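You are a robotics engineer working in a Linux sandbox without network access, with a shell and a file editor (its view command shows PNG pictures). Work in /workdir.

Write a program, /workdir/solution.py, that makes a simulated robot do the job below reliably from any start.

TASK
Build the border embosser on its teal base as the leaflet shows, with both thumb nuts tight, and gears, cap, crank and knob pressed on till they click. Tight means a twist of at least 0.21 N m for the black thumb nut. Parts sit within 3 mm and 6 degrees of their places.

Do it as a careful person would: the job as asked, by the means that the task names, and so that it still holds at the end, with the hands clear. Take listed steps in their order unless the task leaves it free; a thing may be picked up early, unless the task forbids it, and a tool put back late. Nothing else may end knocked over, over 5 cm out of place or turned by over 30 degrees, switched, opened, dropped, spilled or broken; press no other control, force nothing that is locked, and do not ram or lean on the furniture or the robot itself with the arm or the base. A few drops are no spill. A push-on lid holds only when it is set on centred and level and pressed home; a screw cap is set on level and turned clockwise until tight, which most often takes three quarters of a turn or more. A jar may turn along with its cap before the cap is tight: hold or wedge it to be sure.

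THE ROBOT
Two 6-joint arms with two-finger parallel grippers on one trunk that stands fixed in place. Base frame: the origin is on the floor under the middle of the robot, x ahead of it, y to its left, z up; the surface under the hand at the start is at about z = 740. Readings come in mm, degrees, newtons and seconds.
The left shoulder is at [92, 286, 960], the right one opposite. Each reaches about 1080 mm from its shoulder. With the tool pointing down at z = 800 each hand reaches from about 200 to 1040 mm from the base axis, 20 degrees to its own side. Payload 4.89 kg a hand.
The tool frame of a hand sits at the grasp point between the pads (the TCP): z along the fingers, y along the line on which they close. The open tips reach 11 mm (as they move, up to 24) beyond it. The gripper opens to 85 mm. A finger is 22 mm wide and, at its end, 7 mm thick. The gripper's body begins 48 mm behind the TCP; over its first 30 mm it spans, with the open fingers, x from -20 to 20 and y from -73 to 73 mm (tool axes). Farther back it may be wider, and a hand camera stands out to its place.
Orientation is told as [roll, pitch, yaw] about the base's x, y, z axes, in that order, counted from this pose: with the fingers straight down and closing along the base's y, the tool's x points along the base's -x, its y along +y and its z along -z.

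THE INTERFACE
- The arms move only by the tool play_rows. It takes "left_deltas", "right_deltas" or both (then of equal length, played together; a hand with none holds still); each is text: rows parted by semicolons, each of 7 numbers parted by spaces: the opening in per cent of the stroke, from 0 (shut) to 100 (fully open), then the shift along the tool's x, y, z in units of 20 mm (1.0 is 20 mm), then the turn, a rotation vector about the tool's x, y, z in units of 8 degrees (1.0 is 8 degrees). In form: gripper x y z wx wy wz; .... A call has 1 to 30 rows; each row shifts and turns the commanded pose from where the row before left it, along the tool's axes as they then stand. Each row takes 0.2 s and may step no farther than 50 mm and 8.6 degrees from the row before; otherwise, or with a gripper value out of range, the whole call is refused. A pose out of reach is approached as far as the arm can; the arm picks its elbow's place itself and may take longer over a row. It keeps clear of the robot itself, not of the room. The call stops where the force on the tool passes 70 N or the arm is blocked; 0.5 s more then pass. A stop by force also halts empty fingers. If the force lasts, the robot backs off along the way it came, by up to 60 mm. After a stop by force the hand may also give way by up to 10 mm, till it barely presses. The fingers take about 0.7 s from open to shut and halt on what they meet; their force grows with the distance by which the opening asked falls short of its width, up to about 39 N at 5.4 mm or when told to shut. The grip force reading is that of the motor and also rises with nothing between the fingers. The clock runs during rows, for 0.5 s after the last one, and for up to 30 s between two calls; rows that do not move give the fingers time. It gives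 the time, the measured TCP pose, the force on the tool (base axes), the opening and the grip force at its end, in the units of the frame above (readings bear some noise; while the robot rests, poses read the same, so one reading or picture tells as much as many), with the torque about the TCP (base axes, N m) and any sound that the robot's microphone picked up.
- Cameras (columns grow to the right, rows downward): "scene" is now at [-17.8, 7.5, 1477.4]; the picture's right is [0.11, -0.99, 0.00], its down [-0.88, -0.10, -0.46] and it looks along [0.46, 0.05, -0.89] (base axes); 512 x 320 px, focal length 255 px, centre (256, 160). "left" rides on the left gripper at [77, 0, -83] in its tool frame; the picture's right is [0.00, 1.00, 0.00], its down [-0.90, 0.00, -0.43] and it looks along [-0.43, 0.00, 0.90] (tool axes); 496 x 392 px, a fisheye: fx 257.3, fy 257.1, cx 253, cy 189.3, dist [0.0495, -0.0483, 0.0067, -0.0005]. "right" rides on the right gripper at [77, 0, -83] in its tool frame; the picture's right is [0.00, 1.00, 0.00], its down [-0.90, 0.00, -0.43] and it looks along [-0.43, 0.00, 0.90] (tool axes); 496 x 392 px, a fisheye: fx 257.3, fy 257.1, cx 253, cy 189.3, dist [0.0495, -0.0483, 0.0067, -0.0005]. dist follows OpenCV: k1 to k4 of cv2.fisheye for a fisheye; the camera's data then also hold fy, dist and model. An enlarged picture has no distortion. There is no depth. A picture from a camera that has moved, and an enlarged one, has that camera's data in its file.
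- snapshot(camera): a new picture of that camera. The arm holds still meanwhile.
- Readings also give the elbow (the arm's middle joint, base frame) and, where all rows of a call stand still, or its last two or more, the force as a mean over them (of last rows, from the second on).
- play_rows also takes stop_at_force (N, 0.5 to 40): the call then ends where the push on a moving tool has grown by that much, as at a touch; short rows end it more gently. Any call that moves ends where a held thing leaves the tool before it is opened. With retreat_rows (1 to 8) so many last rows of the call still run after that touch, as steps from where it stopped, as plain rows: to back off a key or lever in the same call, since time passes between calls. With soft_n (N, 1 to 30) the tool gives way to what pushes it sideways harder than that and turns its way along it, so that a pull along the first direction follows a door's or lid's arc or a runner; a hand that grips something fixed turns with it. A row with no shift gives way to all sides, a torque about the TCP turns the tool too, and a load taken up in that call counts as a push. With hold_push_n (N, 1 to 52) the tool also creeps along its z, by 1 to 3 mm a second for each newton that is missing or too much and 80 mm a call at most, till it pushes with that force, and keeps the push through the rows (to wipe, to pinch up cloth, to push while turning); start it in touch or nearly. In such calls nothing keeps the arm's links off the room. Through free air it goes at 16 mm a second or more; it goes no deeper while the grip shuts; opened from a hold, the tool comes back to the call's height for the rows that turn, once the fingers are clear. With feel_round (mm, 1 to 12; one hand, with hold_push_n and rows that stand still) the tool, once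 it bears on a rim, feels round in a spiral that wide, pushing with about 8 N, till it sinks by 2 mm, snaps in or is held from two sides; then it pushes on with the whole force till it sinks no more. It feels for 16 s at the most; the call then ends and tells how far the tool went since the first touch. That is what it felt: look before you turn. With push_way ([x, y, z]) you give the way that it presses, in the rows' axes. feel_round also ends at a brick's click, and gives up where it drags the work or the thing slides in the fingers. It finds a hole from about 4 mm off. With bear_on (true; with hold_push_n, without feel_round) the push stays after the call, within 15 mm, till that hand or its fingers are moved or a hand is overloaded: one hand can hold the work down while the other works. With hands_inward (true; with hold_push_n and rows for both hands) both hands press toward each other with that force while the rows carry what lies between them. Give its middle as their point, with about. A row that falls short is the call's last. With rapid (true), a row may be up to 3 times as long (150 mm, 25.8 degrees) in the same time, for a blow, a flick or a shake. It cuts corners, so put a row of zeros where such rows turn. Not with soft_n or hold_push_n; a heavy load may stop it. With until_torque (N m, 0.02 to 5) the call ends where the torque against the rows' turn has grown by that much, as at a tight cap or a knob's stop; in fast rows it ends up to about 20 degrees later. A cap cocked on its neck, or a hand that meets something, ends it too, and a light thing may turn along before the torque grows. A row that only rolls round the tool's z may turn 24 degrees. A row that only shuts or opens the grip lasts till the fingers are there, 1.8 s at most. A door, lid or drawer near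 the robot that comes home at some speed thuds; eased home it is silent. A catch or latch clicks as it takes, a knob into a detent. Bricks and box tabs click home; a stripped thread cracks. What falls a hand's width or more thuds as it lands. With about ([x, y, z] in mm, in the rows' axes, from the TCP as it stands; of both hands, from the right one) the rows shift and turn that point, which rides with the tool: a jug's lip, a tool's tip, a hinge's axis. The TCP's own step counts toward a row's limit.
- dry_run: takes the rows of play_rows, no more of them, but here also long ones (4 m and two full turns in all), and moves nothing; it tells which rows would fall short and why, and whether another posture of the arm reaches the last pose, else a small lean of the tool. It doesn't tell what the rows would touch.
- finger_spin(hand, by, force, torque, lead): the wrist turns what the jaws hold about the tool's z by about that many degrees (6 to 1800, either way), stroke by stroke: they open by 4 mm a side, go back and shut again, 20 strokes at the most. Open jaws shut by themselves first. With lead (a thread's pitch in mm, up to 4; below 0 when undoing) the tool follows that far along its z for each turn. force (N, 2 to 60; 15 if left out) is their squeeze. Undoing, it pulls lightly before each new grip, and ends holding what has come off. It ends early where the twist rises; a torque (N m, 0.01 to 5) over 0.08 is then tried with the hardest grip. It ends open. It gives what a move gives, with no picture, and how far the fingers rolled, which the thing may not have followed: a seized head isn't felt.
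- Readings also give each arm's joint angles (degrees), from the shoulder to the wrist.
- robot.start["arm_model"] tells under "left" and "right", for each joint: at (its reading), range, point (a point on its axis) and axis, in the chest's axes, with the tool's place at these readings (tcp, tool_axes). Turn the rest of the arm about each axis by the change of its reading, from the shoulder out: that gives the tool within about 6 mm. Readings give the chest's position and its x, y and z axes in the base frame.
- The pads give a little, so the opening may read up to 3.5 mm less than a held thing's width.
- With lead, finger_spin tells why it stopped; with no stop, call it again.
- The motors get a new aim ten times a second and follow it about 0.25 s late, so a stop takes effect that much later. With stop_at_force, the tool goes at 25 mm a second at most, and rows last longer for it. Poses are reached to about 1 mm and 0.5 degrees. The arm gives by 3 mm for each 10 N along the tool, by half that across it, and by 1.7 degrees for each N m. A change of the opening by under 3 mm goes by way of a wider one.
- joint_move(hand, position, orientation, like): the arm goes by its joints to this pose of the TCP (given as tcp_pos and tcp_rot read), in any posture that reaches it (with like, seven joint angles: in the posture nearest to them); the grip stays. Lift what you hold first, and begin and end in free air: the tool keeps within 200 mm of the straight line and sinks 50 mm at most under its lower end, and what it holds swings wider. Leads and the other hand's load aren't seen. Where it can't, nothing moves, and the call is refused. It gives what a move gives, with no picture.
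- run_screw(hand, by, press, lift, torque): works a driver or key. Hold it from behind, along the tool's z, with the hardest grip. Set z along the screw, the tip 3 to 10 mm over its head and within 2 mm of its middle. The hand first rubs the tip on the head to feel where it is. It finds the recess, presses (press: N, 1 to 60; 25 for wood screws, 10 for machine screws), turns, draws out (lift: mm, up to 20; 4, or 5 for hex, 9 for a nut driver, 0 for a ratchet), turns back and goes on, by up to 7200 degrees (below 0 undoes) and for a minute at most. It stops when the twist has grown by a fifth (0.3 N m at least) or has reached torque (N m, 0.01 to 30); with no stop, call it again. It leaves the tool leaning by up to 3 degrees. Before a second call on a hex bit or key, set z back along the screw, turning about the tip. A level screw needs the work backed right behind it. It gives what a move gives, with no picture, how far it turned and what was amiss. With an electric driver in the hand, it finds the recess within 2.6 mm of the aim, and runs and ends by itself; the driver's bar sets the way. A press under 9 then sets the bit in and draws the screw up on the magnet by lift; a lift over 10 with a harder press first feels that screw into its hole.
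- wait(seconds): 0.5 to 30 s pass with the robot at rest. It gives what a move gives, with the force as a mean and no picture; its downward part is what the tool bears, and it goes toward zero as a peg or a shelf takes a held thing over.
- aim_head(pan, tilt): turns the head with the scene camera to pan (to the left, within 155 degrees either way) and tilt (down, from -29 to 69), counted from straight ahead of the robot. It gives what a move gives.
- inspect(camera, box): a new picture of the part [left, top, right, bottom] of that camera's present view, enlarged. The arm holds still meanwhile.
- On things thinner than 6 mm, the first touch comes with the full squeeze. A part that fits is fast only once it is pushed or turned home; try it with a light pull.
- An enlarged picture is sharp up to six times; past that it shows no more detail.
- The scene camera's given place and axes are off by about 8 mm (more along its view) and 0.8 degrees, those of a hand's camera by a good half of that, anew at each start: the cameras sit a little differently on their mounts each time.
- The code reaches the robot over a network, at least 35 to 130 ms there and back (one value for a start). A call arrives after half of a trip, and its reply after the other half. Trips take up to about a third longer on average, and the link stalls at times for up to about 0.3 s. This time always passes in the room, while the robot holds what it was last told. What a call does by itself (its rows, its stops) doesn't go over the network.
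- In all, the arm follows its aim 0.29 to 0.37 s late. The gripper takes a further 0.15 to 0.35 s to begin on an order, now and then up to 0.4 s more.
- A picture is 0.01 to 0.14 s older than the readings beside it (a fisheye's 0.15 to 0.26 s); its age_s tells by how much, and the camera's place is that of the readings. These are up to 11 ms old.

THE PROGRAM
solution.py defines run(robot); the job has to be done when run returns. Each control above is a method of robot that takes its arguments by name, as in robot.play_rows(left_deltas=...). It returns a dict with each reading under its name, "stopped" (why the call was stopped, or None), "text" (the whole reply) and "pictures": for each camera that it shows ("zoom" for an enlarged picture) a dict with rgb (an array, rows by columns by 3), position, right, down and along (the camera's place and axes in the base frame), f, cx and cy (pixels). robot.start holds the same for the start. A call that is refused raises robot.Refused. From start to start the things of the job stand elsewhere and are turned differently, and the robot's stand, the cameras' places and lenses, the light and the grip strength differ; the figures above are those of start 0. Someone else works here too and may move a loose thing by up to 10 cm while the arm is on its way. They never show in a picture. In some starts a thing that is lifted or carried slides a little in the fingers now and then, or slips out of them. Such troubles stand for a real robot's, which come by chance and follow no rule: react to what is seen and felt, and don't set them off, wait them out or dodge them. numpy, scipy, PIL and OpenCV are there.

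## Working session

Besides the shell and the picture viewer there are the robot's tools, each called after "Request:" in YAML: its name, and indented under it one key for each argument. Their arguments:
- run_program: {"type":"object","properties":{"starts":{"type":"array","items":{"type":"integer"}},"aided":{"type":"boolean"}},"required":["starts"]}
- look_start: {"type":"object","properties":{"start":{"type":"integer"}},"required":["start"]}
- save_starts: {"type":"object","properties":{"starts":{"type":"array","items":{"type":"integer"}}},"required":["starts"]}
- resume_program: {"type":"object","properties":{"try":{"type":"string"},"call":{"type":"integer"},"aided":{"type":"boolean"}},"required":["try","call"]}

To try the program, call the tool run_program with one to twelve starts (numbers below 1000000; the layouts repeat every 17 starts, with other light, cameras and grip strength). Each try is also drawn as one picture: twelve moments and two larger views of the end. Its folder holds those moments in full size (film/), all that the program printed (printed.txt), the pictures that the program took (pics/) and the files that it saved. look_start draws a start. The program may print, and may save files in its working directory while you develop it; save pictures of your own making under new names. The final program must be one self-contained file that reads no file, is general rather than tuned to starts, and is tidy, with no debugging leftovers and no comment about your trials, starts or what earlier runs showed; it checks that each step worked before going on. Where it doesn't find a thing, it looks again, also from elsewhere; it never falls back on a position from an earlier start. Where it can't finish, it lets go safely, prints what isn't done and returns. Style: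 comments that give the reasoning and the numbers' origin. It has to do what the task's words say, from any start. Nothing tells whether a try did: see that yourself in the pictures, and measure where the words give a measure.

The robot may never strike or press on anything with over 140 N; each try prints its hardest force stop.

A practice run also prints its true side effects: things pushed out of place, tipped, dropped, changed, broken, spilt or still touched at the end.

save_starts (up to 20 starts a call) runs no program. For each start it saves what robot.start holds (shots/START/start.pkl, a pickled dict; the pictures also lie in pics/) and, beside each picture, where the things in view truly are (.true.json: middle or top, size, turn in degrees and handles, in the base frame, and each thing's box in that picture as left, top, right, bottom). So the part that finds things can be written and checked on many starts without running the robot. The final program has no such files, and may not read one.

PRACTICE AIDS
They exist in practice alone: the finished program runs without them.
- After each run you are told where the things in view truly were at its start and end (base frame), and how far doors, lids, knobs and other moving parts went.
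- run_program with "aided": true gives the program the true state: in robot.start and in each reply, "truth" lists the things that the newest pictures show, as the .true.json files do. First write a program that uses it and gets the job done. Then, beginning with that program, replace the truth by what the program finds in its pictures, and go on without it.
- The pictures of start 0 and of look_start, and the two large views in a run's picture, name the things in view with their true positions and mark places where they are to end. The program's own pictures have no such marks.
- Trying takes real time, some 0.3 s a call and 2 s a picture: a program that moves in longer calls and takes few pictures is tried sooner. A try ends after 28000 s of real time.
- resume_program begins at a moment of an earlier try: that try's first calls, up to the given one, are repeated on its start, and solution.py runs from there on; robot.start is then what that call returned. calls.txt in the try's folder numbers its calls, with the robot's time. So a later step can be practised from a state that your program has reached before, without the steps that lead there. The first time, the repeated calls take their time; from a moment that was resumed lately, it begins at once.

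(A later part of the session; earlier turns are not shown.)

View /workdir/runs/019_start73/film.png

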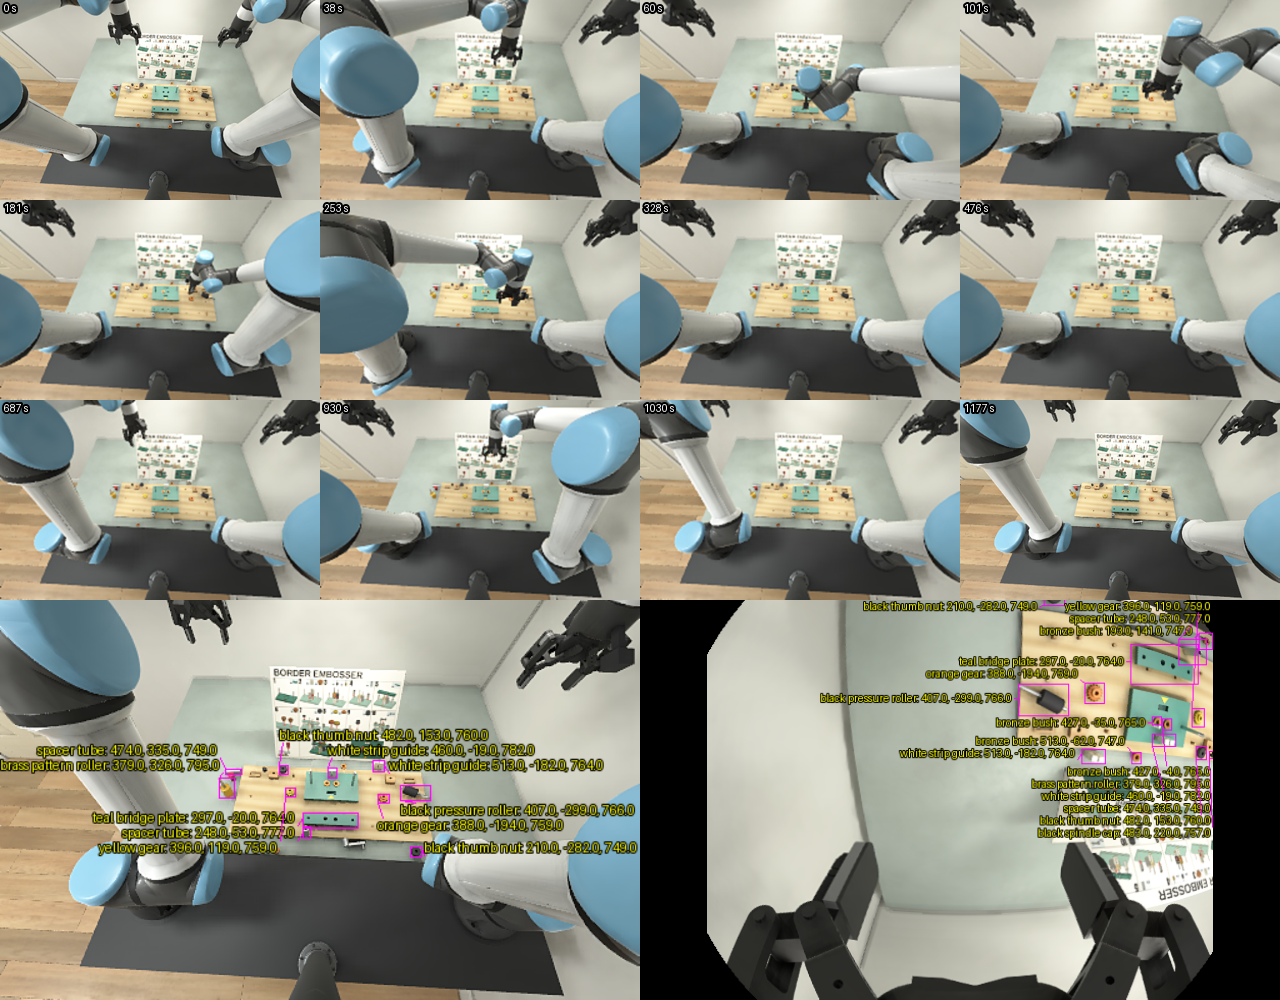

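```bash
cd /workdir && wc -l src/*.py && cat src/70_bench.py
```

```text
    93 src/00_head.py
   201 src/10_shapes.py
   101 src/15_kinds.py
   201 src/20_view.py
   380 src/30_fit.py
   300 src/40_arm.py
   236 src/50_moves.py
   220 src/60_grasps.py
    56 src/65_seats.py
   275 src/70_bench.py
   292 src/80_job.py
  2355 total
# ---------------------------------------------------------------------------------------------
# Keeping track of the parts
# ---------------------------------------------------------------------------------------------

# Patches of 265 mm that cover the board and the table round it, and then the rest of the table.
NEAR_PATCHES = [(-135, 110), (65, 110), (65, 330), (-135, 330)]
FAR_PATCHES = [(-135, 540), (65, 540), (270, 540), (270, 330)]


class Bench:
    """The two arms and what is known of the parts."""

    def __init__(self, robot):
        self.robot = robot
        self.arms = left, right = Arm(robot, "left"), Arm(robot, "right")
        left.other, right.other = right, left
        self.loose = []
        self.built = {}

    def bodies(self, *without):
        return FIXTURES + [p for p in self.loose + list(self.built.values()) if p not in without]

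    def arms_for(self, spot):
        return sorted(self.arms, key=lambda arm: -arm.sign * spot[1])

    def use(self, arm):
        park(arm.other, self.bodies())

    def update(self, views, leading, doubted=None):
        """Brings the list of loose parts into line with new pictures."""
        known, guesses = [], []
        for part in self.loose:
            others = self.bodies(part)
            if part is doubted or any(share_in_sight(v, part, others[1:]) > 0.7 for v in leading):
                refit = fit_loose(part, views, others)
                (known if convincing(refit, 0.7) and part is not doubted else guesses).append(refit)
            else:
                known.append(part)
        kinds = [kind for kind in KINDS if any(s.kind is kind and s not in self.built for s in SEATS)]
        found = find_parts(kinds, leading, views, known + list(self.built.values()), guesses)
        self.loose = known + found
        keep("update", views, None, self, leading, doubted)

    def patch_views(self, arm, patches, yaw=0):
        bodies = self.bodies() + [UNKNOWN_PARTS]
        park(arm.other, bodies)
        return [view_pair(arm, np.array([x, arm.sign * y, 15.0]), 265, 420, yaw, bodies)
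                for x, y in patches]

    def take_in(self, pairs):
        self.update([view for pair in pairs for view in pair], [pair[0] for pair in pairs if pair])

    def get_bearings(self):
        locate_kit(self.robot, self.arms)
        pairs = []
        for arm in self.arms:
            park(arm.other, FIXTURES + [UNKNOWN_PARTS])
            calibrate(arm)
            pairs += self.patch_views(arm, NEAR_PATCHES)
        # The bridge has its own rests on the board; the pictures tell whether it is there.
        self.loose = [Part(BRIDGE, Pose(t=(BRIDGE_START_X, 0, 19)))]
        self.take_in(pairs)
        note("survey", sorted(Counter(p.kind.name for p in self.loose).items()))

    def look_at(self, spot, size, distance, bodies, doubted=None, first=None, yaw=0):
        for arm in [first, first.other] if first else self.arms_for(spot):
            self.use(arm)
            views = view_pair(arm, spot, size, distance, yaw, bodies)
            if views:
                self.update(views, views[:1], doubted)
                return

    def look_round(self, spot):
        """Looks for what was moved from here or fell here."""
        note("look round", spot)
        spot = np.array([np.clip(spot[0], -160, 75), spot[1], 15.0])
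        self.look_at(spot, 300, 430, self.bodies() + [UNKNOWN_PARTS])

    def examine(self, part, arm=None, yaw=0):
        """Looks at a part closely. Gives it as it is then seen, or None if it is not there."""
        for by in (0, 120):
            self.look_at(part.centre, 2 * part.shape.reach + 80, 260, self.bodies(), part, arm, yaw + by)
            near = [p for p in self.loose if np.linalg.norm(p.centre - part.centre) < 30]
            note("examined", part.kind.name, part.centre, round(part.pose.tilt), [(p.kind.name, p.centre - part.centre, round(p.pose.tilt), round(float(p.sharp), 2), round(float(p.coloured), 2)) for p in near])
            same = [p for p in near if p.kind is part.kind]
            if same:
                return min(same, key=lambda p: np.linalg.norm(p.centre - part.centre))
        self.look_round(part.centre)
        return None

    def searches(self):
        """Ever wider searches; yields after each."""
        yield
        needed = Counter(seat.kind for seat in SEATS if seat not in self.built)
        there = Counter(part.kind for part in self.loose)
        for part in sorted(self.loose, key=lambda part: part.sharp):
            if part in self.loose and (there[part.kind] > needed[part.kind] or part.sharp < 0.6):
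                self.examine(part)
                yield
        for patches, yaw in ((NEAR_PATCHES, 50), (FAR_PATCHES, 0), (NEAR_PATCHES, -50)):
            for arm in self.arms:
                self.take_in(self.patch_views(arm, patches, yaw))
                yield

    def find(self, kind):
        for _ in self.searches():
            parts = [part for part in self.loose if part.kind is kind]
            if parts:
                return parts
        raise NotFound(f"no {kind.name} is to be seen")

    # -----------------------------------------------------------------------------------------
    # Handling
    # -----------------------------------------------------------------------------------------

    def plan_aside(self, parts, rests):
        """The best plan to lay one of the parts on a free spot, as nearly upright as can be."""
        for rest in rests:
            plans = [plan_move(arm, part, grasps(part.kind), rest_poses(
                part.kind, rest, free_spots(arm, part.centre, self.bodies(part))), self.bodies(part))
                     for part in parts for arm in self.arms]
            if any(plans):
                return min(filter(None, plans), key=lambda plan: plan.cost)
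        return None

    def plan_for(self, seat, parts, choosy=False):
        """The best plan to take one of the parts straight to the seat, else to a better place.
        An awkward straight plan gives way to an easy detour: to any if choosy, else only to one
        that stands the part up."""
        plans = [plan_move(arm, part, seat.grasps, seat.ends(), self.bodies(part), seat.entry + 6)
                 for part in parts for arm in self.arms]
        if not any(plans):
            return self.plan_aside(parts, seat.kind.rests)
        plan = min(filter(None, plans), key=lambda plan: plan.cost - 2 * plan.part.sharp)
        plan.direct = True
        rests = [R for R in seat.kind.rests if choosy or R[2, 2] > plan.part.pose.axis[2] + 0.2]
        detour = plan.cost > 5.5 and self.plan_aside(parts, rests)
        return detour if detour and detour.cost + 2 < plan.cost else plan

    def take(self, plan):
        """Grips the part and lifts it a little."""
        arm, grasp, part = plan.arm, plan.grasp, plan.part
        self.use(arm)
        travel(arm, backed(plan.start @ grasp.tool, HOVER), self.bodies(),
               opening=min(grasp.width + 2 * plan.play, STROKE))
        # A last look, from where the errors of the camera's mount matter least.
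        view = arm.look(part.centre, 2 * part.shape.reach + 40)
        seen = fit(part, [view], self.bodies(part)[1:], springs((0.8, 0.8, 0.2), (0.5, 0.5, 2)), (1.8, 1.2, 0.8, 0.6))
        note("  hover", seen.centre - part.centre, seen.sharp)
        keep("hover", [view], seen)
        if seen.sharp < 0.5 * part.sharp:
            raise Trouble(f"the {part.kind.name} is no longer where it was")
        tool = seen.pose @ part.pose.inverse() @ plan.start @ grasp.tool
        stopped = (arm.line(backed(tool, 7), step=5, stop_at_force=4)
                   or arm.line(tool, step=1.5, stop_at_force=4))
        if not stopped:
            arm.settle(tool, 1.6)
        if tool.local(arm.pose.t)[2] < -2.2 or np.linalg.norm(arm.pose.t - tool.t) > 4:
            note("  short", tool.local(arm.pose.t), stopped)
            arm.misses.append(tool)
            self.withdraw(arm)
            raise Trouble(f"the fingers did not get down to the {part.kind.name}")
        arm.set_fingers(0)
        note("  gripped", grasp.width, arm.width, float(arm.reading("gripper_force")), tool.local(arm.pose.t), arm.force)
        if not width_fits(arm, grasp):
            arm.misses.append(tool)
            arm.set_fingers(min(max(grasp.width, arm.width) + 2 * plan.play, STROKE))
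            self.withdraw(arm)
            raise Trouble(f"the fingers missed the {part.kind.name}")
        # The pads centre the part across; along them it stays where it lay.
        arm.load = Part(part.kind, grasp.tool.inverse().shifted(-tool.local(arm.pose.t) * (1, 0, 1)))
        arm.grasp = grasp
        self.loose.remove(part)
        arm.line(arm.pose.shifted(25 * Z), step=10, rest=3)
        self.check_load(arm)

    def check_load(self, arm, pushed=False):
        """Looks how the part sits in the fingers. Gives whether it has slid."""
        if not width_fits(arm, arm.grasp):
            raise Trouble(f"the {arm.load.kind.name} has left the grip")
        tool, load = arm.pose, arm.load
        view = arm.look(tool(load.centre) - 6 * Z, min(2 * load.shape.reach + 45, 135))
        part = find_in_hand(view, tool, tip_depth(arm.width), load, self.bodies()[1:], pushed)
        # The camera tells the slide and the swivel; across, the pads know better.
        swivel = (turn_vector(part.pose.R @ (tool @ load.pose).R.T) @ tool.R)[1]
        shift = (tool.local(part.centre) - load.centre) * (1, 0, 1)
        slid = part.sharp > 0.4 and (np.linalg.norm(shift) > 2 or abs(swivel) > 6)
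        note("  in hand", "SLID" if slid else "", tool.local(part.centre) - load.centre, swivel, part.sharp, part.coloured, arm.width)
        keep("hand", [view], Part(load.kind, tool @ load.pose), self)
        if part.sharp > 0.4:
            load.pose = load.pose.turned(swivel * Y, load.centre).shifted(shift)
        return slid

    def withdraw(self, arm):
        arm.line(backed(arm.pose, 20), step=10)
        arm.line(backed(arm.pose, HOVER - 20), rest=3)

    def let_go(self, arm, play=RELEASE_PLAY):
        arm.set_fingers(min(max(arm.width, arm.grasp.width) + 2 * play, STROKE))
        arm.load = None

    def put_aside(self, arm):
        """Lays the part in the hand on a free spot, as nearly upright as the grasp allows."""
        kind, bodies = arm.load.kind, self.bodies()
        spots = free_spots(arm, arm.pose.t, bodies)
        for _ in range(3):
            end = best_rest(arm, kind, held(arm), spots, bodies)
            if end is None:
                # No rest suits: lay it down as it hangs.
                end = resting(kind, (arm.pose @ arm.load.pose).R, spots[0], spots[0][2] + 2).pose
            note("  aside", end.t, end.tilt)
            travel(arm, (end @ held(arm).tool).shifted(30 * Z), bodies)
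            if not self.check_load(arm):
                break
        tool = end @ held(arm).tool
        if not arm.line(tool.shifted(3 * Z), step=4, stop_at_force=4):
            arm.line(tool.shifted(-5 * Z), step=0.7, stop_at_force=2.5)
        note("  set down", arm.pose.t - tool.t)
        part = Part(kind, arm.pose @ arm.load.pose)
        part.sharp = 1.0
        self.loose.append(part)
        self.let_go(arm, 7)
        self.withdraw(arm)

    def make_room(self, part):
        """Takes away the nearest loose neighbour that can be taken."""
        def gap(other):
            return clearance(part.pose(part.shape.skin)[None], 0, [other], 80)[0]

        for other in sorted((p for p in self.loose if p is not part and gap(p) < 80), key=gap):
            if self.plan_aside([other], other.kind.rests):
                other = self.examine(other)
                plan = other and self.plan_aside([other], other.kind.rests)
                if plan:
                    self.take(plan)
                    self.put_aside(plan.arm)
                return
        raise Trouble(f"the fingers have no room round the {part.kind.name}")

    def fetch(self, seat):
        """Takes a part in a grasp that suits the seat, and gives the arm that holds it. A part
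        that lies on its side or its head is first stood up, a quarter turn at a time."""
        choosy = True
        for _ in range(8):
            parts = self.find(seat.kind)
            plan = self.plan_for(seat, parts, choosy)
            if plan:
                part = self.examine(plan.part, plan.arm, tool_yaw(plan.start @ plan.grasp.tool))
            else:
                part = self.examine(parts[0])
            if not part:
                continue
            plan = self.plan_for(seat, [part], choosy)
            if not plan:
                self.make_room(part)
                continue
            note("plan", plan.arm.side, plan.direct, plan.grasp.width, plan.grasp.slant, plan.grasp.tool.t[2] - tip_depth(plan.grasp.width), plan.play, plan.cost)
            self.take(plan)
            if plan.direct:
                return plan.arm
            self.put_aside(plan.arm)
            choosy = False
        raise Trouble(f"no {seat.kind.name} could be stood up")


def width_fits(arm, grasp):
    """The pads give, so the opening reads up to 3.5 mm less than the part's width."""
    return -3.7 < arm.width - grasp.width < 2


def held(arm):
    """The grasp as the part now sits in the fingers."""
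    return Grasp(arm.load.pose.inverse(), arm.grasp.grip)
```

```bash
cd /workdir && cat src/80_job.py
```

```text
# ---------------------------------------------------------------------------------------------
# Putting the parts in their places
# ---------------------------------------------------------------------------------------------

THREAD_PITCH = 1.25  # M8
THREAD_START = 7.0  # a nut slips over its post's tip till it is this far above the bridge
# Tight is 0.21 N m. The wrist's reading is good to about 0.04, so the nuts get a good deal more.
NUT_TWIST = 0.3


class Job(Bench):
    def built_of(self, kind):
        return next(part for part in self.built.values() if part.kind is kind)

    def sight(self, arm, seat, hover):
        """How far off its place each rod stands. A roller leans in its bush till the second bush
        holds it, and the crank turns with its roller."""
        kinds = [kind for _, kind in seat.gates if kind]
        offsets = {None: np.zeros(3)}
        if not kinds:
            return offsets
        # From here the camera looks past the load, nearly straight down on the rods.
        asides = [hover.shifted(hover.R @ (-50, side * 45, 0) + 10 * Z) for side in (1, -1)]
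        for goal in sorted(asides, key=lambda pose: np.linalg.norm(pose.t - arm.pose.t)):
            if find_path(arm, goal, arm.width, self.bodies()) is not None:
                travel(arm, goal, self.bodies())
                break
        for kind in kinds:
            rod = self.built_of(kind)
            tip = np.array([PIN_X if kind is CRANK else 0, 0, rod.shape.height])
            true = next(s.pose for s in SEATS if s.kind is kind)
            view = arm.look(true(tip) - 15 * Z, 100)
            others = self.bodies(rod)[1:] + [Part(arm.load.kind, arm.pose @ arm.load.pose)]
            if kind is CRANK:
                turns, stiffness = [a * Z for a in range(-24, 25, 3)], springs((0.5, 0.5, 0.5), (0.4, 0.4, 10))
            else:
                turns = [(a, b, 0) for a in (-1.5, 0, 1.5) for b in (-1.5, 0, 1.5)]
                stiffness = springs((0.3, 0.3, 0.3), (2, 2, 1))
            seen = best_of([fit(Part(kind, true.turned(by, true(8 * Z))), [view], others, stiffness,
                                (1.8, 1.2, 0.8, 0.6), true, 8 * Z) for by in turns])
            offsets[kind] = (seen.pose(tip) - true(tip)) * (1, 1, 0) * (seen.sharp > 0.4)
            note("  sighted", kind.name, offsets[kind], seen.sharp)
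            keep("sight", [view], seen, self)
        return offsets

    def choose_end(self, arm, seat):
        """The part's pose in the seat that suits the hand best, as the part now sits in it."""
        grasp, face = held(arm), face_of(arm.grasp.grip)
        hold, meant = (extent(g.contact(face)) for g in (grasp, arm.grasp))
        if hold >= min(0.4 * meant, 9) and grasp.slant <= seat.slant + 8:
            # The hand may have gripped deeper than planned, by its own error of about 1 mm.
            for drop in (1.5, 3):
                end, cost = best_end(arm, grasp, seat.ends(drop), self.bodies(), seat.entry + 6)
                if np.isfinite(cost):
                    return end.shifted(-drop * Z)
        raise Trouble(f"the {seat.kind.name} has slid too far in the fingers")

    def hover(self, arm, seat):
        """Holds the part above its seat. Gives the tool's pose in the seat, and the offsets."""
        def above(end):
            return (end @ held(arm).tool).shifted((seat.entry + 22) * Z)

        end = self.choose_end(arm, seat)
        offsets = self.sight(arm, seat, above(end))
        for _ in range(3):
            travel(arm, above(end).shifted(offsets[seat.gates[0][1]]), self.bodies())
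            if not self.check_load(arm):
                break
            end = self.choose_end(arm, seat)
        return end @ held(arm).tool, offsets

    def push(self, arm, force, path=(), **options):
        return arm.play(path, rest=0 if path else 3, hold_push_n=force,
                        push_way=[float(v) for v in -arm.pose.R[2]], **options)

    def wiggle(self, arm, tool, seat, angle):
        """Turns the part about its axis while pushing, till it sinks: teeth find their gaps."""
        top = arm.pose.t[2]
        for way in (1, 1, -1, -1, -1, 1):
            axis = (arm.pose @ arm.load.pose).t
            self.push(arm, 4, [arm.pose.turned(way * angle * k / 4 * Z, axis) for k in range(1, 5)])
            note("  wiggled", arm.pose.t - tool.t)
            if arm.pose.t[2] < top - 2:
                return

    def lower(self, arm, seat, tool, offsets, attempt):
        """Lowers the part through its gates till it bears. Gives whether it passed them all."""
        def height():
            return arm.pose.t[2] - tool.t[2]

        def down_to(z, step, force):
            # Straight down from where the hand is aimed, giving way to what pushes it sideways.
            at = arm.aimed_at + 0.1 * arm.force * (1, 1, 0)
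            stopped = arm.line(Pose(tool.R, (at[0], at[1], tool.t[2] + z)), step=step, stop_at_force=force)
            note("  down", z, arm.pose.t - tool.t, arm.force, stopped and stopped[:60])
            return stopped

        for gate, rod in seat.gates:
            goal = tool.shifted(offsets[rod] + min(gate + 3, height()) * Z)
            if arm.line(goal, step=3, stop_at_force=7) and height() > gate + 3.5:
                return False
            arm.settle(goal, 0.6, (1, 1, 0))
            note("  gate", gate, arm.pose.t - goal.t, arm.force)
            if down_to(gate - 4, 1, 5) and height() > gate - 2.5:
                # A loose rod only leans along with the feeling, so it is first sighted again.
                if rod and rod is not CRANK and attempt < 2:
                    return False
                stopped = self.push(arm, 8, feel_round=3)
                note("  felt", arm.pose.t - tool.t, stopped)
                if height() > gate - 2.5:
                    return False
        bottom = THREAD_START if seat.kind is NUT else 0
        for _ in range(3):
            if height() < bottom + 12 or not down_to(bottom + 9, 4, 8):
                down_to(bottom - 2.5, 1.2, 6)
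            if height() < bottom + 2.5 or arm.clicked:
                break
            if seat.kind is YELLOW_GEAR:
                self.wiggle(arm, tool, seat, 8)
                tool = Pose(arm.pose.R, tool.t)
        return True

    def seated(self, arm, seat):
        """Whether the part in the hand is seen to be down in its seat."""
        self.check_load(arm, pushed=True)
        pose = arm.pose @ arm.load.pose
        off = pose.t - seat.pose.t - (THREAD_START if seat.kind is NUT else 0) * Z
        note("  seated?", off, pose.tilt)
        return (np.linalg.norm(off[:2]) < (12 if seat.kind is KNOB else 3.5) and abs(off[2]) < 3.5
                and min(pose.tilt, 180 - pose.tilt) < 8)

    def insert(self, arm, seat):
        for attempt in range(4):
            tool, offsets = self.hover(arm, seat)
            arm.clicked = False
            self.lower(arm, seat, tool, offsets, attempt)
            if arm.clicked and seat.top or self.seated(arm, seat):
                return
            self.lift_out(arm, seat)
        raise Trouble(f"the {seat.name} does not go in")

    def lift_out(self, arm, seat):
        rise = seat.pose.t[2] + seat.entry + 22 - (arm.pose @ arm.load.pose).t[2]
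        arm.line(arm.pose.shifted(rise * Z), step=5, rest=3)

    def press(self, arm, seat):
        """Presses harder and harder, and gives whether the part has clicked. The pads hold about
        20 N by friction; if that is too little, the fingertips press on the part's top."""
        for force in (9, 13, 17):
            if not arm.clicked:
                self.push(arm, force)
                note("  pressed", force, arm.clicked)
        if arm.clicked:
            return True
        width, height = seat.top
        place = (arm.pose @ arm.load.pose).t
        self.let_go(arm)
        tool = Pose(tool_axes(tool_yaw(arm.pose)), place + (height - 0.5 + tip_depth(width)) * Z)
        arm.line(tool.shifted(7 * Z), step=6)
        arm.set_fingers(width)
        arm.line(tool.shifted(-4 * Z), step=1, stop_at_force=5)
        for force in (15, 25, 35):
            if not arm.clicked:
                self.push(arm, force)
                note("  pressed on top", force, arm.clicked)
        return arm.clicked

    def spin(self, arm, by, **options):
        reply = arm.call("finger_spin", hand=arm.side, by=by, lead=np.sign(by) * THREAD_PITCH, **options)
        arm.opening = arm.width
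        note("  spun", arm.pose.t, extra(reply))
        return reply["text"]

    def tighten(self, arm):
        """Runs the nut down, and gives whether it is tight on the bridge: that takes six turns
        from the thread's start, while a cocked nut jams at once."""
        self.push(arm, 4)
        arm.load, top = None, arm.pose.t[2]
        for _ in range(4):
            if "rose to the torque" in self.spin(arm, 1800, torque=NUT_TWIST):
                return top - arm.pose.t[2] > THREAD_START / 2
        return False

    def straighten_crank(self, arm, seat):
        """With the knob in the hand, turns the crank back to where the leaflet shows it."""
        off = (arm.pose @ arm.load.pose).t - seat.pose.t
        note("  crank off", off)
        if abs(off[0]) > 1:
            arm.line(arm.pose.shifted(-off * (1, 1, 0)), step=1, rest=1, stop_at_force=8)

    def see_in_seat(self, arm, seat):
        """Whether the part is seen in its seat; if not at once, then from two more sides."""
        size = 2 * seat.kind.shape.reach + 40
        part = Part(seat.kind, seat.pose)
        views = [arm.look(part.centre, size)]
        for last in (False, True):
            seen = best_of([fit(Part(seat.kind, seat.pose.shifted(z * Z)), views, self.bodies()[1:],
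                                springs((0.5, 0.5, 3), (1.5, 1.5, 5))) for z in (0, 3, 6, 9)])
            off = seen.pose.t - seat.pose.t
            note("  in seat", off, seen.pose.tilt, seen.sharp)
            keep("seat", views, seen, self)
            if seen.sharp > 0.55 and np.linalg.norm(off) < 2.2 and seen.pose.tilt < 4:
                return True
            if not last:
                views += view_pair(arm, part.centre, size, 240, tool_yaw(arm.pose), self.bodies() + [part])
        return False

    def take_back(self, arm, seat, tool, load):
        """Grips a part again where it was let go, and lifts it out."""
        travel(arm, backed(tool, HOVER), self.bodies() + [Part(seat.kind, tool @ load.pose)],
               opening=arm.grasp.width + 2 * RELEASE_PLAY)
        arm.line(tool, step=3, stop_at_force=4)
        for _ in range(2 if seat.kind is NUT else 0):
            if not width_fits(arm, arm.grasp):
                self.spin(arm, -1400)
        arm.set_fingers(0)
        arm.load = load
        self.lift_out(arm, seat)
        self.check_load(arm, pushed=True)

    def build(self, seat):
        arm = self.fetch(seat)
        for _ in range(3):
            self.insert(arm, seat)
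            tool, load = arm.pose, arm.load
            # A click, or a nut's twist after its full way down, proves more than a picture.
            sure = self.tighten(arm) if seat.kind is NUT else seat.top and self.press(arm, seat)
            if sure and seat.kind is KNOB and arm.load:
                self.straighten_crank(arm, seat)
            if arm.load:
                self.let_go(arm)
            self.withdraw(arm)
            seen = self.see_in_seat(arm, seat)
            if sure or seen and seat.kind is not NUT and not seat.top:
                self.built[seat] = Part(seat.kind, seat.pose)
                return
            self.take_back(arm, seat, tool, load)
        raise Trouble(f"the {seat.name} does not stay in")

    def free_hands(self):
        """Lays down what a hand still holds. Gives the places where the hands were at work."""
        spots = []
        for arm in self.arms:
            if np.linalg.norm(arm.pose.t - arm.home.t) < 20:
                continue
            spots.append(arm.pose.t)
            if arm.load and width_fits(arm, arm.grasp):
                self.put_aside(arm)
            else:
                arm.load = None
                if gaps_along(arm, [arm.pose], STROKE, self.bodies())[0] < 25:
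                    arm.set_fingers(min(arm.width + 2 * RELEASE_PLAY, STROKE))
                    self.withdraw(arm)
        return spots

    def work(self):
        self.get_bearings()
        for seat in SEATS:
            save_state(self, SEATS.index(seat))
            for arm in self.arms:
                arm.misses.clear()
            for attempt in range(7):
                try:
                    if attempt:
                        for spot in self.free_hands():
                            self.look_round(spot)
                    self.build(seat)
                    break
                except NotFound:
                    raise
                except Trouble as trouble:
                    print(f"{seat.name}: {trouble}")
            else:
                raise Trouble(f"the {seat.name} could not be put in")
        save_state(self, 18)

    def leave(self):
        self.free_hands()
        for arm in self.arms:
            park(arm, self.bodies())


def run(robot):
    job = Job(robot)
    for step in (job.work, job.leave):
        try:
            step()
        except Trouble as trouble:
            print(f"Stopped: {trouble}.")
    missing = [seat.name for seat in SEATS if seat not in job.built]
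    print(f"Not done: {', '.join(missing)}." if missing else "The embosser is built.")
```

```bash
cd /workdir && cat src/00_head.py src/10_shapes.py src/15_kinds.py
```

```text
"""Builds the border embosser on its teal base, in the order of its leaflet.

All lengths are mm, all angles degrees. Unless told otherwise, places are in the kit's frame:
its origin lies on the table under the middle of the base's two round holes, x points along the
base's yellow arrow, z up. Each arm finds this frame with its own camera, so that the errors
of its readings and of its camera's mount drop out.
"""
import itertools
from collections import Counter
from functools import cache, cached_property

import cv2
import numpy as np
from scipy import ndimage
from scipy.optimize import least_squares
from scipy.spatial.transform import Rotation

X, Y, Z = np.eye(3)


class Trouble(Exception):
    """A step did not work out."""


class NotFound(Trouble):
    """A part is nowhere to be seen."""


def unit(v):
    v = np.asarray(v, float)
    return v / np.maximum(np.linalg.norm(v, axis=-1, keepdims=True), 1e-9)


def turn(vector):
    """The rotation matrix of a rotation vector in degrees."""
    return cv2.Rodrigues(np.radians(np.asarray(vector, float)))[0]


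def turn_vector(R):
    return np.degrees(Rotation.from_matrix(R).as_rotvec())


def angle_between(a, b):
    return np.degrees(np.arccos(np.clip(np.sum(unit(a) * unit(b), -1), -1, 1)))


def heading(v):
    return np.degrees(np.arctan2(v[1], v[0]))


def wrap(angle, period=360):
    return (angle + period / 2) % period - period / 2


class Pose:
    """A rigid placement: p -> R p + t."""

    def __init__(self, R=None, t=(0, 0, 0)):
        self.R = np.eye(3) if R is None else np.asarray(R, float)
        self.t = np.asarray(t, float)

    def __matmul__(self, other):
        return Pose(self.R @ other.R, self.R @ other.t + self.t)

    def __call__(self, points):
        return np.asarray(points, float) @ self.R.T + self.t

    def local(self, points):
        return (np.asarray(points, float) - self.t) @ self.R

    def inverse(self):
        return Pose(self.R.T, -self.t @ self.R)

    def shifted(self, by):
        return Pose(self.R, self.t + by)

    def turned(self, vector, about):
        R = turn(vector)
        return Pose(R @ self.R, about + R @ (self.t - about))

    @property
    def axis(self):
        return self.R[:, 2]

    @property
    def tilt(self):
        return angle_between(self.axis, Z)

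    @property
    def yaw(self):
        return heading(self.R[:, 0])


# ---------------------------------------------------------------------------------------------
# Shapes. The dimensions are those of the kit, measured in close views from several sides.
# ---------------------------------------------------------------------------------------------

def line_samples(a, b, step):
    """Points and tangents along a line; the ends are left out, for corners are blurred."""
    a, b = np.asarray(a, float), np.asarray(b, float)
    n = max(2, round(np.linalg.norm(b - a) / step))
    return a + (b - a) * ((np.arange(n) + 0.5) / n)[:, None], np.tile(unit(b - a), (n, 1))


def ring_samples(x, y, z, r, step):
    n = max(10, round(2 * np.pi * r / step))
    a = np.arange(n) * 2 * np.pi / n
    return (np.stack([x + r * np.cos(a), y + r * np.sin(a), z + 0 * a], 1),
            np.stack([-np.sin(a), np.cos(a), 0 * a], 1))


def outline_samples(corners, step):
    return joined([line_samples(a, b, step) for a, b in zip(corners, corners[1:] + corners[:1])])


def rectangle(x0, x1, y0, y1, z):
    return [(x0, y0, z), (x1, y0, z), (x1, y1, z), (x0, y1, z)]


def joined(samples):
    return tuple(np.concatenate(part) for part in zip(*samples))


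def cone(z0, z1, r0, r1=None, x=0.0, y=0.0, colour=None, outline=True):
    return dict(round=True, lo=(x, y, z0), hi=(x, y, z1), r0=r0, r1=r0 if r1 is None else r1,
                colour=colour, outline=outline)


def box(x0, x1, y0, y1, z0, z1, colour=None, outline=True):
    return dict(round=False, lo=(x0, y0, z0), hi=(x1, y1, z1), r0=0, r1=0,
                colour=colour, outline=outline)


class Shape:
    """A union of boxes and of cones along z, with the edges that a camera can see on it.

    rings: round creases, as z, radius and, if they are off the axis, x and y.
    bulge: a rounded rim, as z and radius of the ring that is its middle, and its own radius.
    """

    def __init__(self, solids, rings=(), colour=None, step=1.6, bulge=None):
        self.solids, self.step, self.bulge = solids, step, bulge
        self.round = np.array([s["round"] for s in solids])
        lo, hi = (np.array([s[k] for s in solids], float) for k in ("lo", "hi"))
        self.mid, self.half = (lo + hi) / 2, (hi - lo) / 2
        self.r = np.array([(s["r0"] + s["r1"]) / 2 for s in solids])
        self.colours = [s["colour"] or colour for s in solids]
        edges, hull = [], []
        for ring in rings:
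            z, r, x, y = (*ring, 0, 0)[:4]
            edges.append(ring_samples(x, y, z, r, step))
        for s in solids:
            (x0, y0, z0), (x1, y1, z1) = s["lo"], s["hi"]
            if s["round"]:
                hull += [ring_samples(x0, y0, z, r, r / 4)[0]
                         for z, r in ((z0, s["r0"]), (z1, s["r1"]))]
                continue
            faces = [rectangle(x0, x1, y0, y1, z) for z in (z0, z1)]
            hull += faces
            if s["outline"]:
                edges += [outline_samples(face, step) for face in faces]
                edges += [line_samples(a, b, step) for a, b in zip(*faces)]
        self.fixed_edges = joined(edges) if edges else (np.zeros((0, 3)), np.zeros((0, 3)))
        self.hull = np.concatenate(hull)
        self.centre = (self.hull.min(0) + self.hull.max(0)) / 2
        self.reach = np.linalg.norm(self.hull - self.centre, axis=1).max()
        self.height = self.hull[:, 2].max()
        self.cell = 1 + self.reach / 14
        self.core = np.concatenate([self.mid + share * self.half * Z for share in (-0.6, 0, 0.6)])

    @cached_property
    def skin(self):
        """Points on the outside, close enough that no peg passes between them."""
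        return np.concatenate([self.hull, self.fixed_edges[0][::3]] + [
            self.edges(self.centre + 300 * way)[0][::3] for way in (X, Y, X + Y, X - Y)])

    def distance(self, points):
        """How far each point lies outside the shape (negative inside)."""
        d = np.abs(points[:, None] - self.mid) - self.half
        radial = np.hypot(d[..., 0], d[..., 1]) - self.r
        d[..., 0] = np.where(self.round, radial, d[..., 0])
        d[..., 1] = np.where(self.round, -1e3, d[..., 1])
        outside = np.sqrt((np.maximum(d, 0) ** 2).sum(2))
        return (outside + np.minimum(d.max(2), 0)).min(1)

    def hits(self, eye, points, shrink=0.0):
        """For each solid, where the ray from eye through each point enters it, as a share of
        the way to that point; infinite where it misses."""
        way = (points - eye)[:, None]
        way = np.where(np.abs(way) < 1e-9, 1e-9, way)
        start, half = eye - self.mid, self.half - shrink
        a, b = (-half - start) / way, (half - start) / way
        near, far = np.minimum(a, b), np.maximum(a, b)
        square = (way[..., :2] ** 2).sum(2)
        closest = -(way[..., :2] * start[:, :2]).sum(2) / square
        spread = closest ** 2 - ((start[:, :2] ** 2).sum(1) - (self.r - shrink) ** 2) / square
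        root = np.sqrt(np.maximum(spread, 0))
        enter = np.maximum(np.where(self.round, closest - root, near[..., :2].max(2)), near[..., 2])
        leave = np.minimum(np.where(self.round, closest + root, far[..., :2].min(2)), far[..., 2])
        return np.where((enter < leave) & (leave > 0), enter, np.inf)

    def hides(self, eye, points, shrink=0.4):
        return self.hits(eye, points, shrink).min(1) < 1

    def edges(self, eye):
        """The creases and the outlines of round sides that are seen from eye."""
        found = [self.fixed_edges]
        for s in self.solids:
            if not (s["round"] and s["outline"]):
                continue
            (x, y, z0), z1, r0, r1 = s["lo"], s["hi"][2], s["r0"], s["r1"]
            r_at_eye = r0 + (r1 - r0) * (eye[2] - z0) / (z1 - z0)
            cosine = r_at_eye / max(np.hypot(eye[0] - x, eye[1] - y), 1e-6)
            if abs(cosine) >= 1:
                continue
            for side in (1, -1):
                a = np.arctan2(eye[1] - y, eye[0] - x) + side * np.arccos(cosine)
                c, n = np.cos(a), np.sin(a)
                found.append(line_samples((x + r0 * c, y + r0 * n, z0),
                                          (x + r1 * c, y + r1 * n, z1), self.step))
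        if self.bulge:
            z, r, rim = self.bulge
            ring, tangents = ring_samples(0, 0, z, r, self.step * r / (r + rim))
            out = np.cross(tangents, Z)
            # The outline runs where the rim's normal is square to the line of sight.
            across, up = ((eye - ring) * out).sum(1), eye[2] - z
            for side in (1, -1):
                a = np.arctan2(up, across) + side * np.arccos(rim / np.hypot(across, up).clip(rim))
                points = ring + rim * (np.cos(a)[:, None] * out + np.sin(a)[:, None] * Z)
                outer = (np.cos(a) > 0) & (np.sin(a) > -0.4)
                found.append((points[outer], tangents[outer]))
        points, tangents = joined(found)
        seen = ~self.hides(eye, points)
        return points[seen], tangents[seen]


BOARD_TOP, BASE_TOP = 11.0, 27.0
BOARD = (-185.0, 75.0, -320.0, 320.0)
TABLE = (-244.0, 555.0, -650.0, 650.0)
BASE = (-60.0, 48.0, -90.0, 90.0)
BRIDGE_START_X = -130.0
SHAFT_Y, POST_Y, SLOT_X = 16.0, 70.0, 33.0
POST_TOP = 101.0

# The flat marks on the base's top by which the cameras are calibrated.
BASE_MARKS = joined(
    [outline_samples(rectangle(*BASE, BASE_TOP), 9),
     outline_samples([(-57, -12.1, BASE_TOP), (-57, 12.1, BASE_TOP), (-42.8, 0, BASE_TOP)], 4)]
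    + [ring_samples(0, side * SHAFT_Y, BASE_TOP, 6.2, 2) for side in (1, -1)]
    + [outline_samples(rectangle(x - 6.37, x + 6.37, -15.37, 15.37, BASE_TOP), 4)
       for x in (SLOT_X, -SLOT_X)])


class Body:
    """A shape at a place."""

    def __init__(self, shape, pose=None):
        self.shape, self.pose = shape, pose or Pose()

    @property
    def centre(self):
        return self.pose(self.shape.centre)

    def hides(self, eye, points, shrink=0.4):
        return self.shape.hides(self.pose.local(eye), self.pose.local(points), shrink)


def fixtures():
    """The table, the board with its pegs and holders, and the base with its posts."""
    on = BOARD_TOP
    bodies = [Body(Shape([box(*TABLE, -30, 0)], step=4)),
              Body(Shape([box(*BOARD, 0, on)], step=3)),
              Body(Shape([box(*BASE, on, BASE_TOP)], step=3))]
    small = [box(-151, -131, -271, -263.5, on, 31)]
    for side in (1, -1):
        small += [cone(BASE_TOP, POST_TOP, 4, y=side * POST_Y),
                  cone(on, 27, 3.4, x=35.2, y=side * 135.4),
                  cone(on, 18.5, 3.4, x=-141.2, y=side * 135.4),
                  cone(on, 18, 3.4, x=-141.2, y=side * 208.7 - 5.7),
                  cone(on, 19, 3, x=-53, y=side * 271.5),
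                  box(19.2, 51.2, side * 203.3 - 16, side * 203.3 + 16, on, 27),
                  box(24.6, 45.8, side * 271.5 - 20, side * 271.5 + 20, on, 19),
                  box(-155, -105, side * 43.8 - 5, side * 43.8 + 5, on, 19)]
    for s in small:
        rings = [(z, s["r0"], *s["lo"][:2]) for z in (s["lo"][2], s["hi"][2])] if s["round"] else []
        bodies.append(Body(Shape([s], rings)))
    return bodies


# The leaflet leans back by 31 degrees; its stand fills the room behind it.
LEAFLET = Body(Shape([box(0, 160, -215, 215, 0, 311)], step=4), Pose(turn(31 * Y), (121, 0, 0)))
FIXTURES = fixtures() + [LEAFLET]


class Kind:
    """A sort of part. Its origin is the middle of its underside as it sits in the embosser.

    rests: the tilts from upright (about y, or a rotation vector) in which it lies on a level,
        in the order in which they are preferred for laying it down.
    leans: further tilts that it may have against an edge or on another part.
    grips: where the pads can hold it: the axis along which they close (None if it is round
        there), its width, and two corners of the area midway between the faces that they meet.
    period: the turn about z after which it looks the same; 0 if it is round.
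    """

    def __init__(self, name, shape, rests, leans, grips, period=0, reversible=False):
        self.name, self.shape, self.grips = name, shape, grips
        self.period, self.reversible = period, reversible
        self.rests, self.leans = ([turn(a if np.ndim(a) else a * Y) for a in tilts]
                                  for tilts in (rests, leans))
        self.colour = next((c for c in shape.colours if c != "steel"), "steel")
        areas = np.where(shape.round, np.pi * shape.r ** 2, 4 * shape.half[:, :2].prod(1))
        self.balance = np.average(shape.mid, 0, areas * shape.half[:, 2])

    @cached_property
    def orientations(self):
        """Each rest and lean at enough turns about the vertical that no edge is 3 mm off."""
        found = []
        for R in self.rests + self.leans:
            sweep = self.shape.reach * (1 if self.period else np.hypot(*R[:2, 2]))
            span = 180 if self.reversible or self.period == 180 and abs(R[2, 2]) > 0.99 else 360
            steps = max(1, round(np.radians(span) * min(sweep, max(32, 0.6 * sweep)) / 5.5))
            found += [turn(span * k / steps * Z) @ R for k in range(steps)]
        return found


def round_grip(width, z0, z1):
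    return None, width, (0, 0, z0), (0, 0, z1)


def end_grip(length, half):
    return Z, length, (-half, -half, length / 2), (half, half, length / 2)


def roller(name, colour, length):
    shape = Shape([cone(0, 13, 3.87), cone(13, 58, 15.55, colour=colour), cone(58, length, 3.87)],
                  [(0.7, 3.8), (13.7, 15.3), (57.6, 15.3), (58, 3.87), (length - 1.1, 3.8)], "steel")
    return Kind(name, shape, (90, 0), (78, 103),
                [round_grip(7.7, 59, length - 1), round_grip(31.1, 14, 57)])


def gear(colour):
    # The solid reaches to the teeth's tips; the rings follow their roots, the hub and the bore.
    shape = Shape([cone(1.5, 8.5, 17.6, outline=False), cone(0, 10, 14.2, outline=False),
                   cone(10, 16, 8.82)],
                  [(0, 14.2), (10, 14.2), (10, 8.9), (15.9, 8.85), (15.7, 4.2), (0, 5.3)], colour)
    return Kind(f"{colour} gear", shape, (0, 90, 147, 180), (18, 36, 60, 165),
                [round_grip(17.6, 10, 16), round_grip(34.6, 2, 8), end_grip(16, 6)])


BUSH = Kind("bush", Shape(
    [cone(0, 9, 5.85), cone(9, 15, 10.42)],
    [(0, 4.3), (0.3, 5.6), (9, 5.85), (9.3, 10.4), (15.05, 10.2), (15.05, 5.43)], "bronze"),
    (0, 63, 90, 180), (20, 42, 120, 155),
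    [round_grip(20.8, 9, 15), round_grip(11.7, 1, 9), end_grip(15, 3.5)])
GUIDE = Kind("guide", Shape(
    [box(-14.87, 14.87, -5.9, 5.9, 0, 16), box(-14.87, -1.23, -5.9, 5.9, 16, 48.6),
     box(1.23, 14.87, -5.9, 5.9, 16, 48.6)], (), "white"),
    (0, 90 * X, 90, 180), (76 * X, 104 * X),
    [(Y, 11.9, (-14, 0, 1), (14, 0, 48)), (X, 29.8, (0, -5, 1), (0, 5, 48)),
     (Z, 48.6, (-14, -5, 24.3), (14, 5, 24.3))], 180)
BRASS_ROLLER = roller("brass roller", "brass", 111)
BLACK_ROLLER = roller("black roller", "black", 102)
SPACER = Kind("spacer", Shape(
    [cone(0, 52, 8.85)], [(0, 8.72), (0, 5.41), (52, 8.72), (52, 5.41)], "steel"),
    (0, 90), (70, 110), [round_grip(17.7, 1, 51), end_grip(52, 6)], reversible=True)
BRIDGE = Kind("bridge", Shape(
    [box(-19, 19, -86, 86, 0, 10)],
    [(10, r, 0, side * y) for r, y in ((6.17, SHAFT_Y), (4.54, POST_Y)) for side in (1, -1)], "teal"),
    (0,), (), [(X, 38, (0, -14, 0.5), (0, 14, 9.5))], 360)
NUT = Kind("thumb nut", Shape(
    [cone(0, 6, 7.9), cone(6, 18.2, 14.2)],
    [(0, 7.8), (0, 5.3), (6, 7.9), (6.7, 14.1), (17.6, 14), (18.25, 4.25)], "black"),
    (0, 44, 90, 180), (20, 68, 120, 158), [round_grip(28.3, 6.5, 17.8), end_grip(18.2, 5)])
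ORANGE_GEAR, YELLOW_GEAR = gear("orange"), gear("yellow")
CAP = Kind("cap", Shape(
    [cone(0, 10.8, 7.93), cone(10.8, 12, 7.9, 6.8, outline=False)],
    [(0, 7.87), (0, 4.6), (10.7, 7.95)], "black"),
    (0, 90, 180), (35, 65, 130), [round_grip(15.8, 0.5, 11), end_grip(12, 4.5)])
PIN_X = 52.0
CRANK = Kind("crank", Shape(
    [cone(0, 25, 8.87), box(7, 58.5, -5.92, 5.92, 18.3, 25), cone(25, 41, 2.95, x=PIN_X)],
    [(0, 8.87), (0, 5.3), (25, 8.87), (25, 2.95, PIN_X, 0), (40.6, 2.7, PIN_X, 0)], "steel"),
    (20, 0, turn_vector(turn(3 * Y) @ turn(90 * X)), turn_vector(turn(3 * Y) @ turn(-90 * X)), 162),
    (8, 33), [round_grip(17.7, 1, 24), (Y, 11.9, (12, 0, 18.5), (56, 0, 24.5)), end_grip(25, 6),
              (X, 67.4, (24.8, -5, 18.5), (24.8, 5, 24.5))], 360)
KNOB = Kind("knob", Shape(
    [cone(0, 18, 8.9), cone(18, 22.5, 8.9, 10.3), cone(22.5, 29, 10.3, 10.95),
     cone(29, 32.3, 10.9, 10, outline=False), cone(32.3, 34.6, 10, 6.8, outline=False)],
    [(0, 8.85), (0, 4)], "red", bulge=(29.3, 5.6, 5.35)),
    (0, 86, 180), (25, 60, 110), [round_grip(21.9, 25, 31), round_grip(17.8, 1, 17)])
KINDS = [BUSH, GUIDE, BRASS_ROLLER, BLACK_ROLLER, SPACER, BRIDGE, NUT, ORANGE_GEAR, YELLOW_GEAR,
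         CAP, CRANK, KNOB]
```

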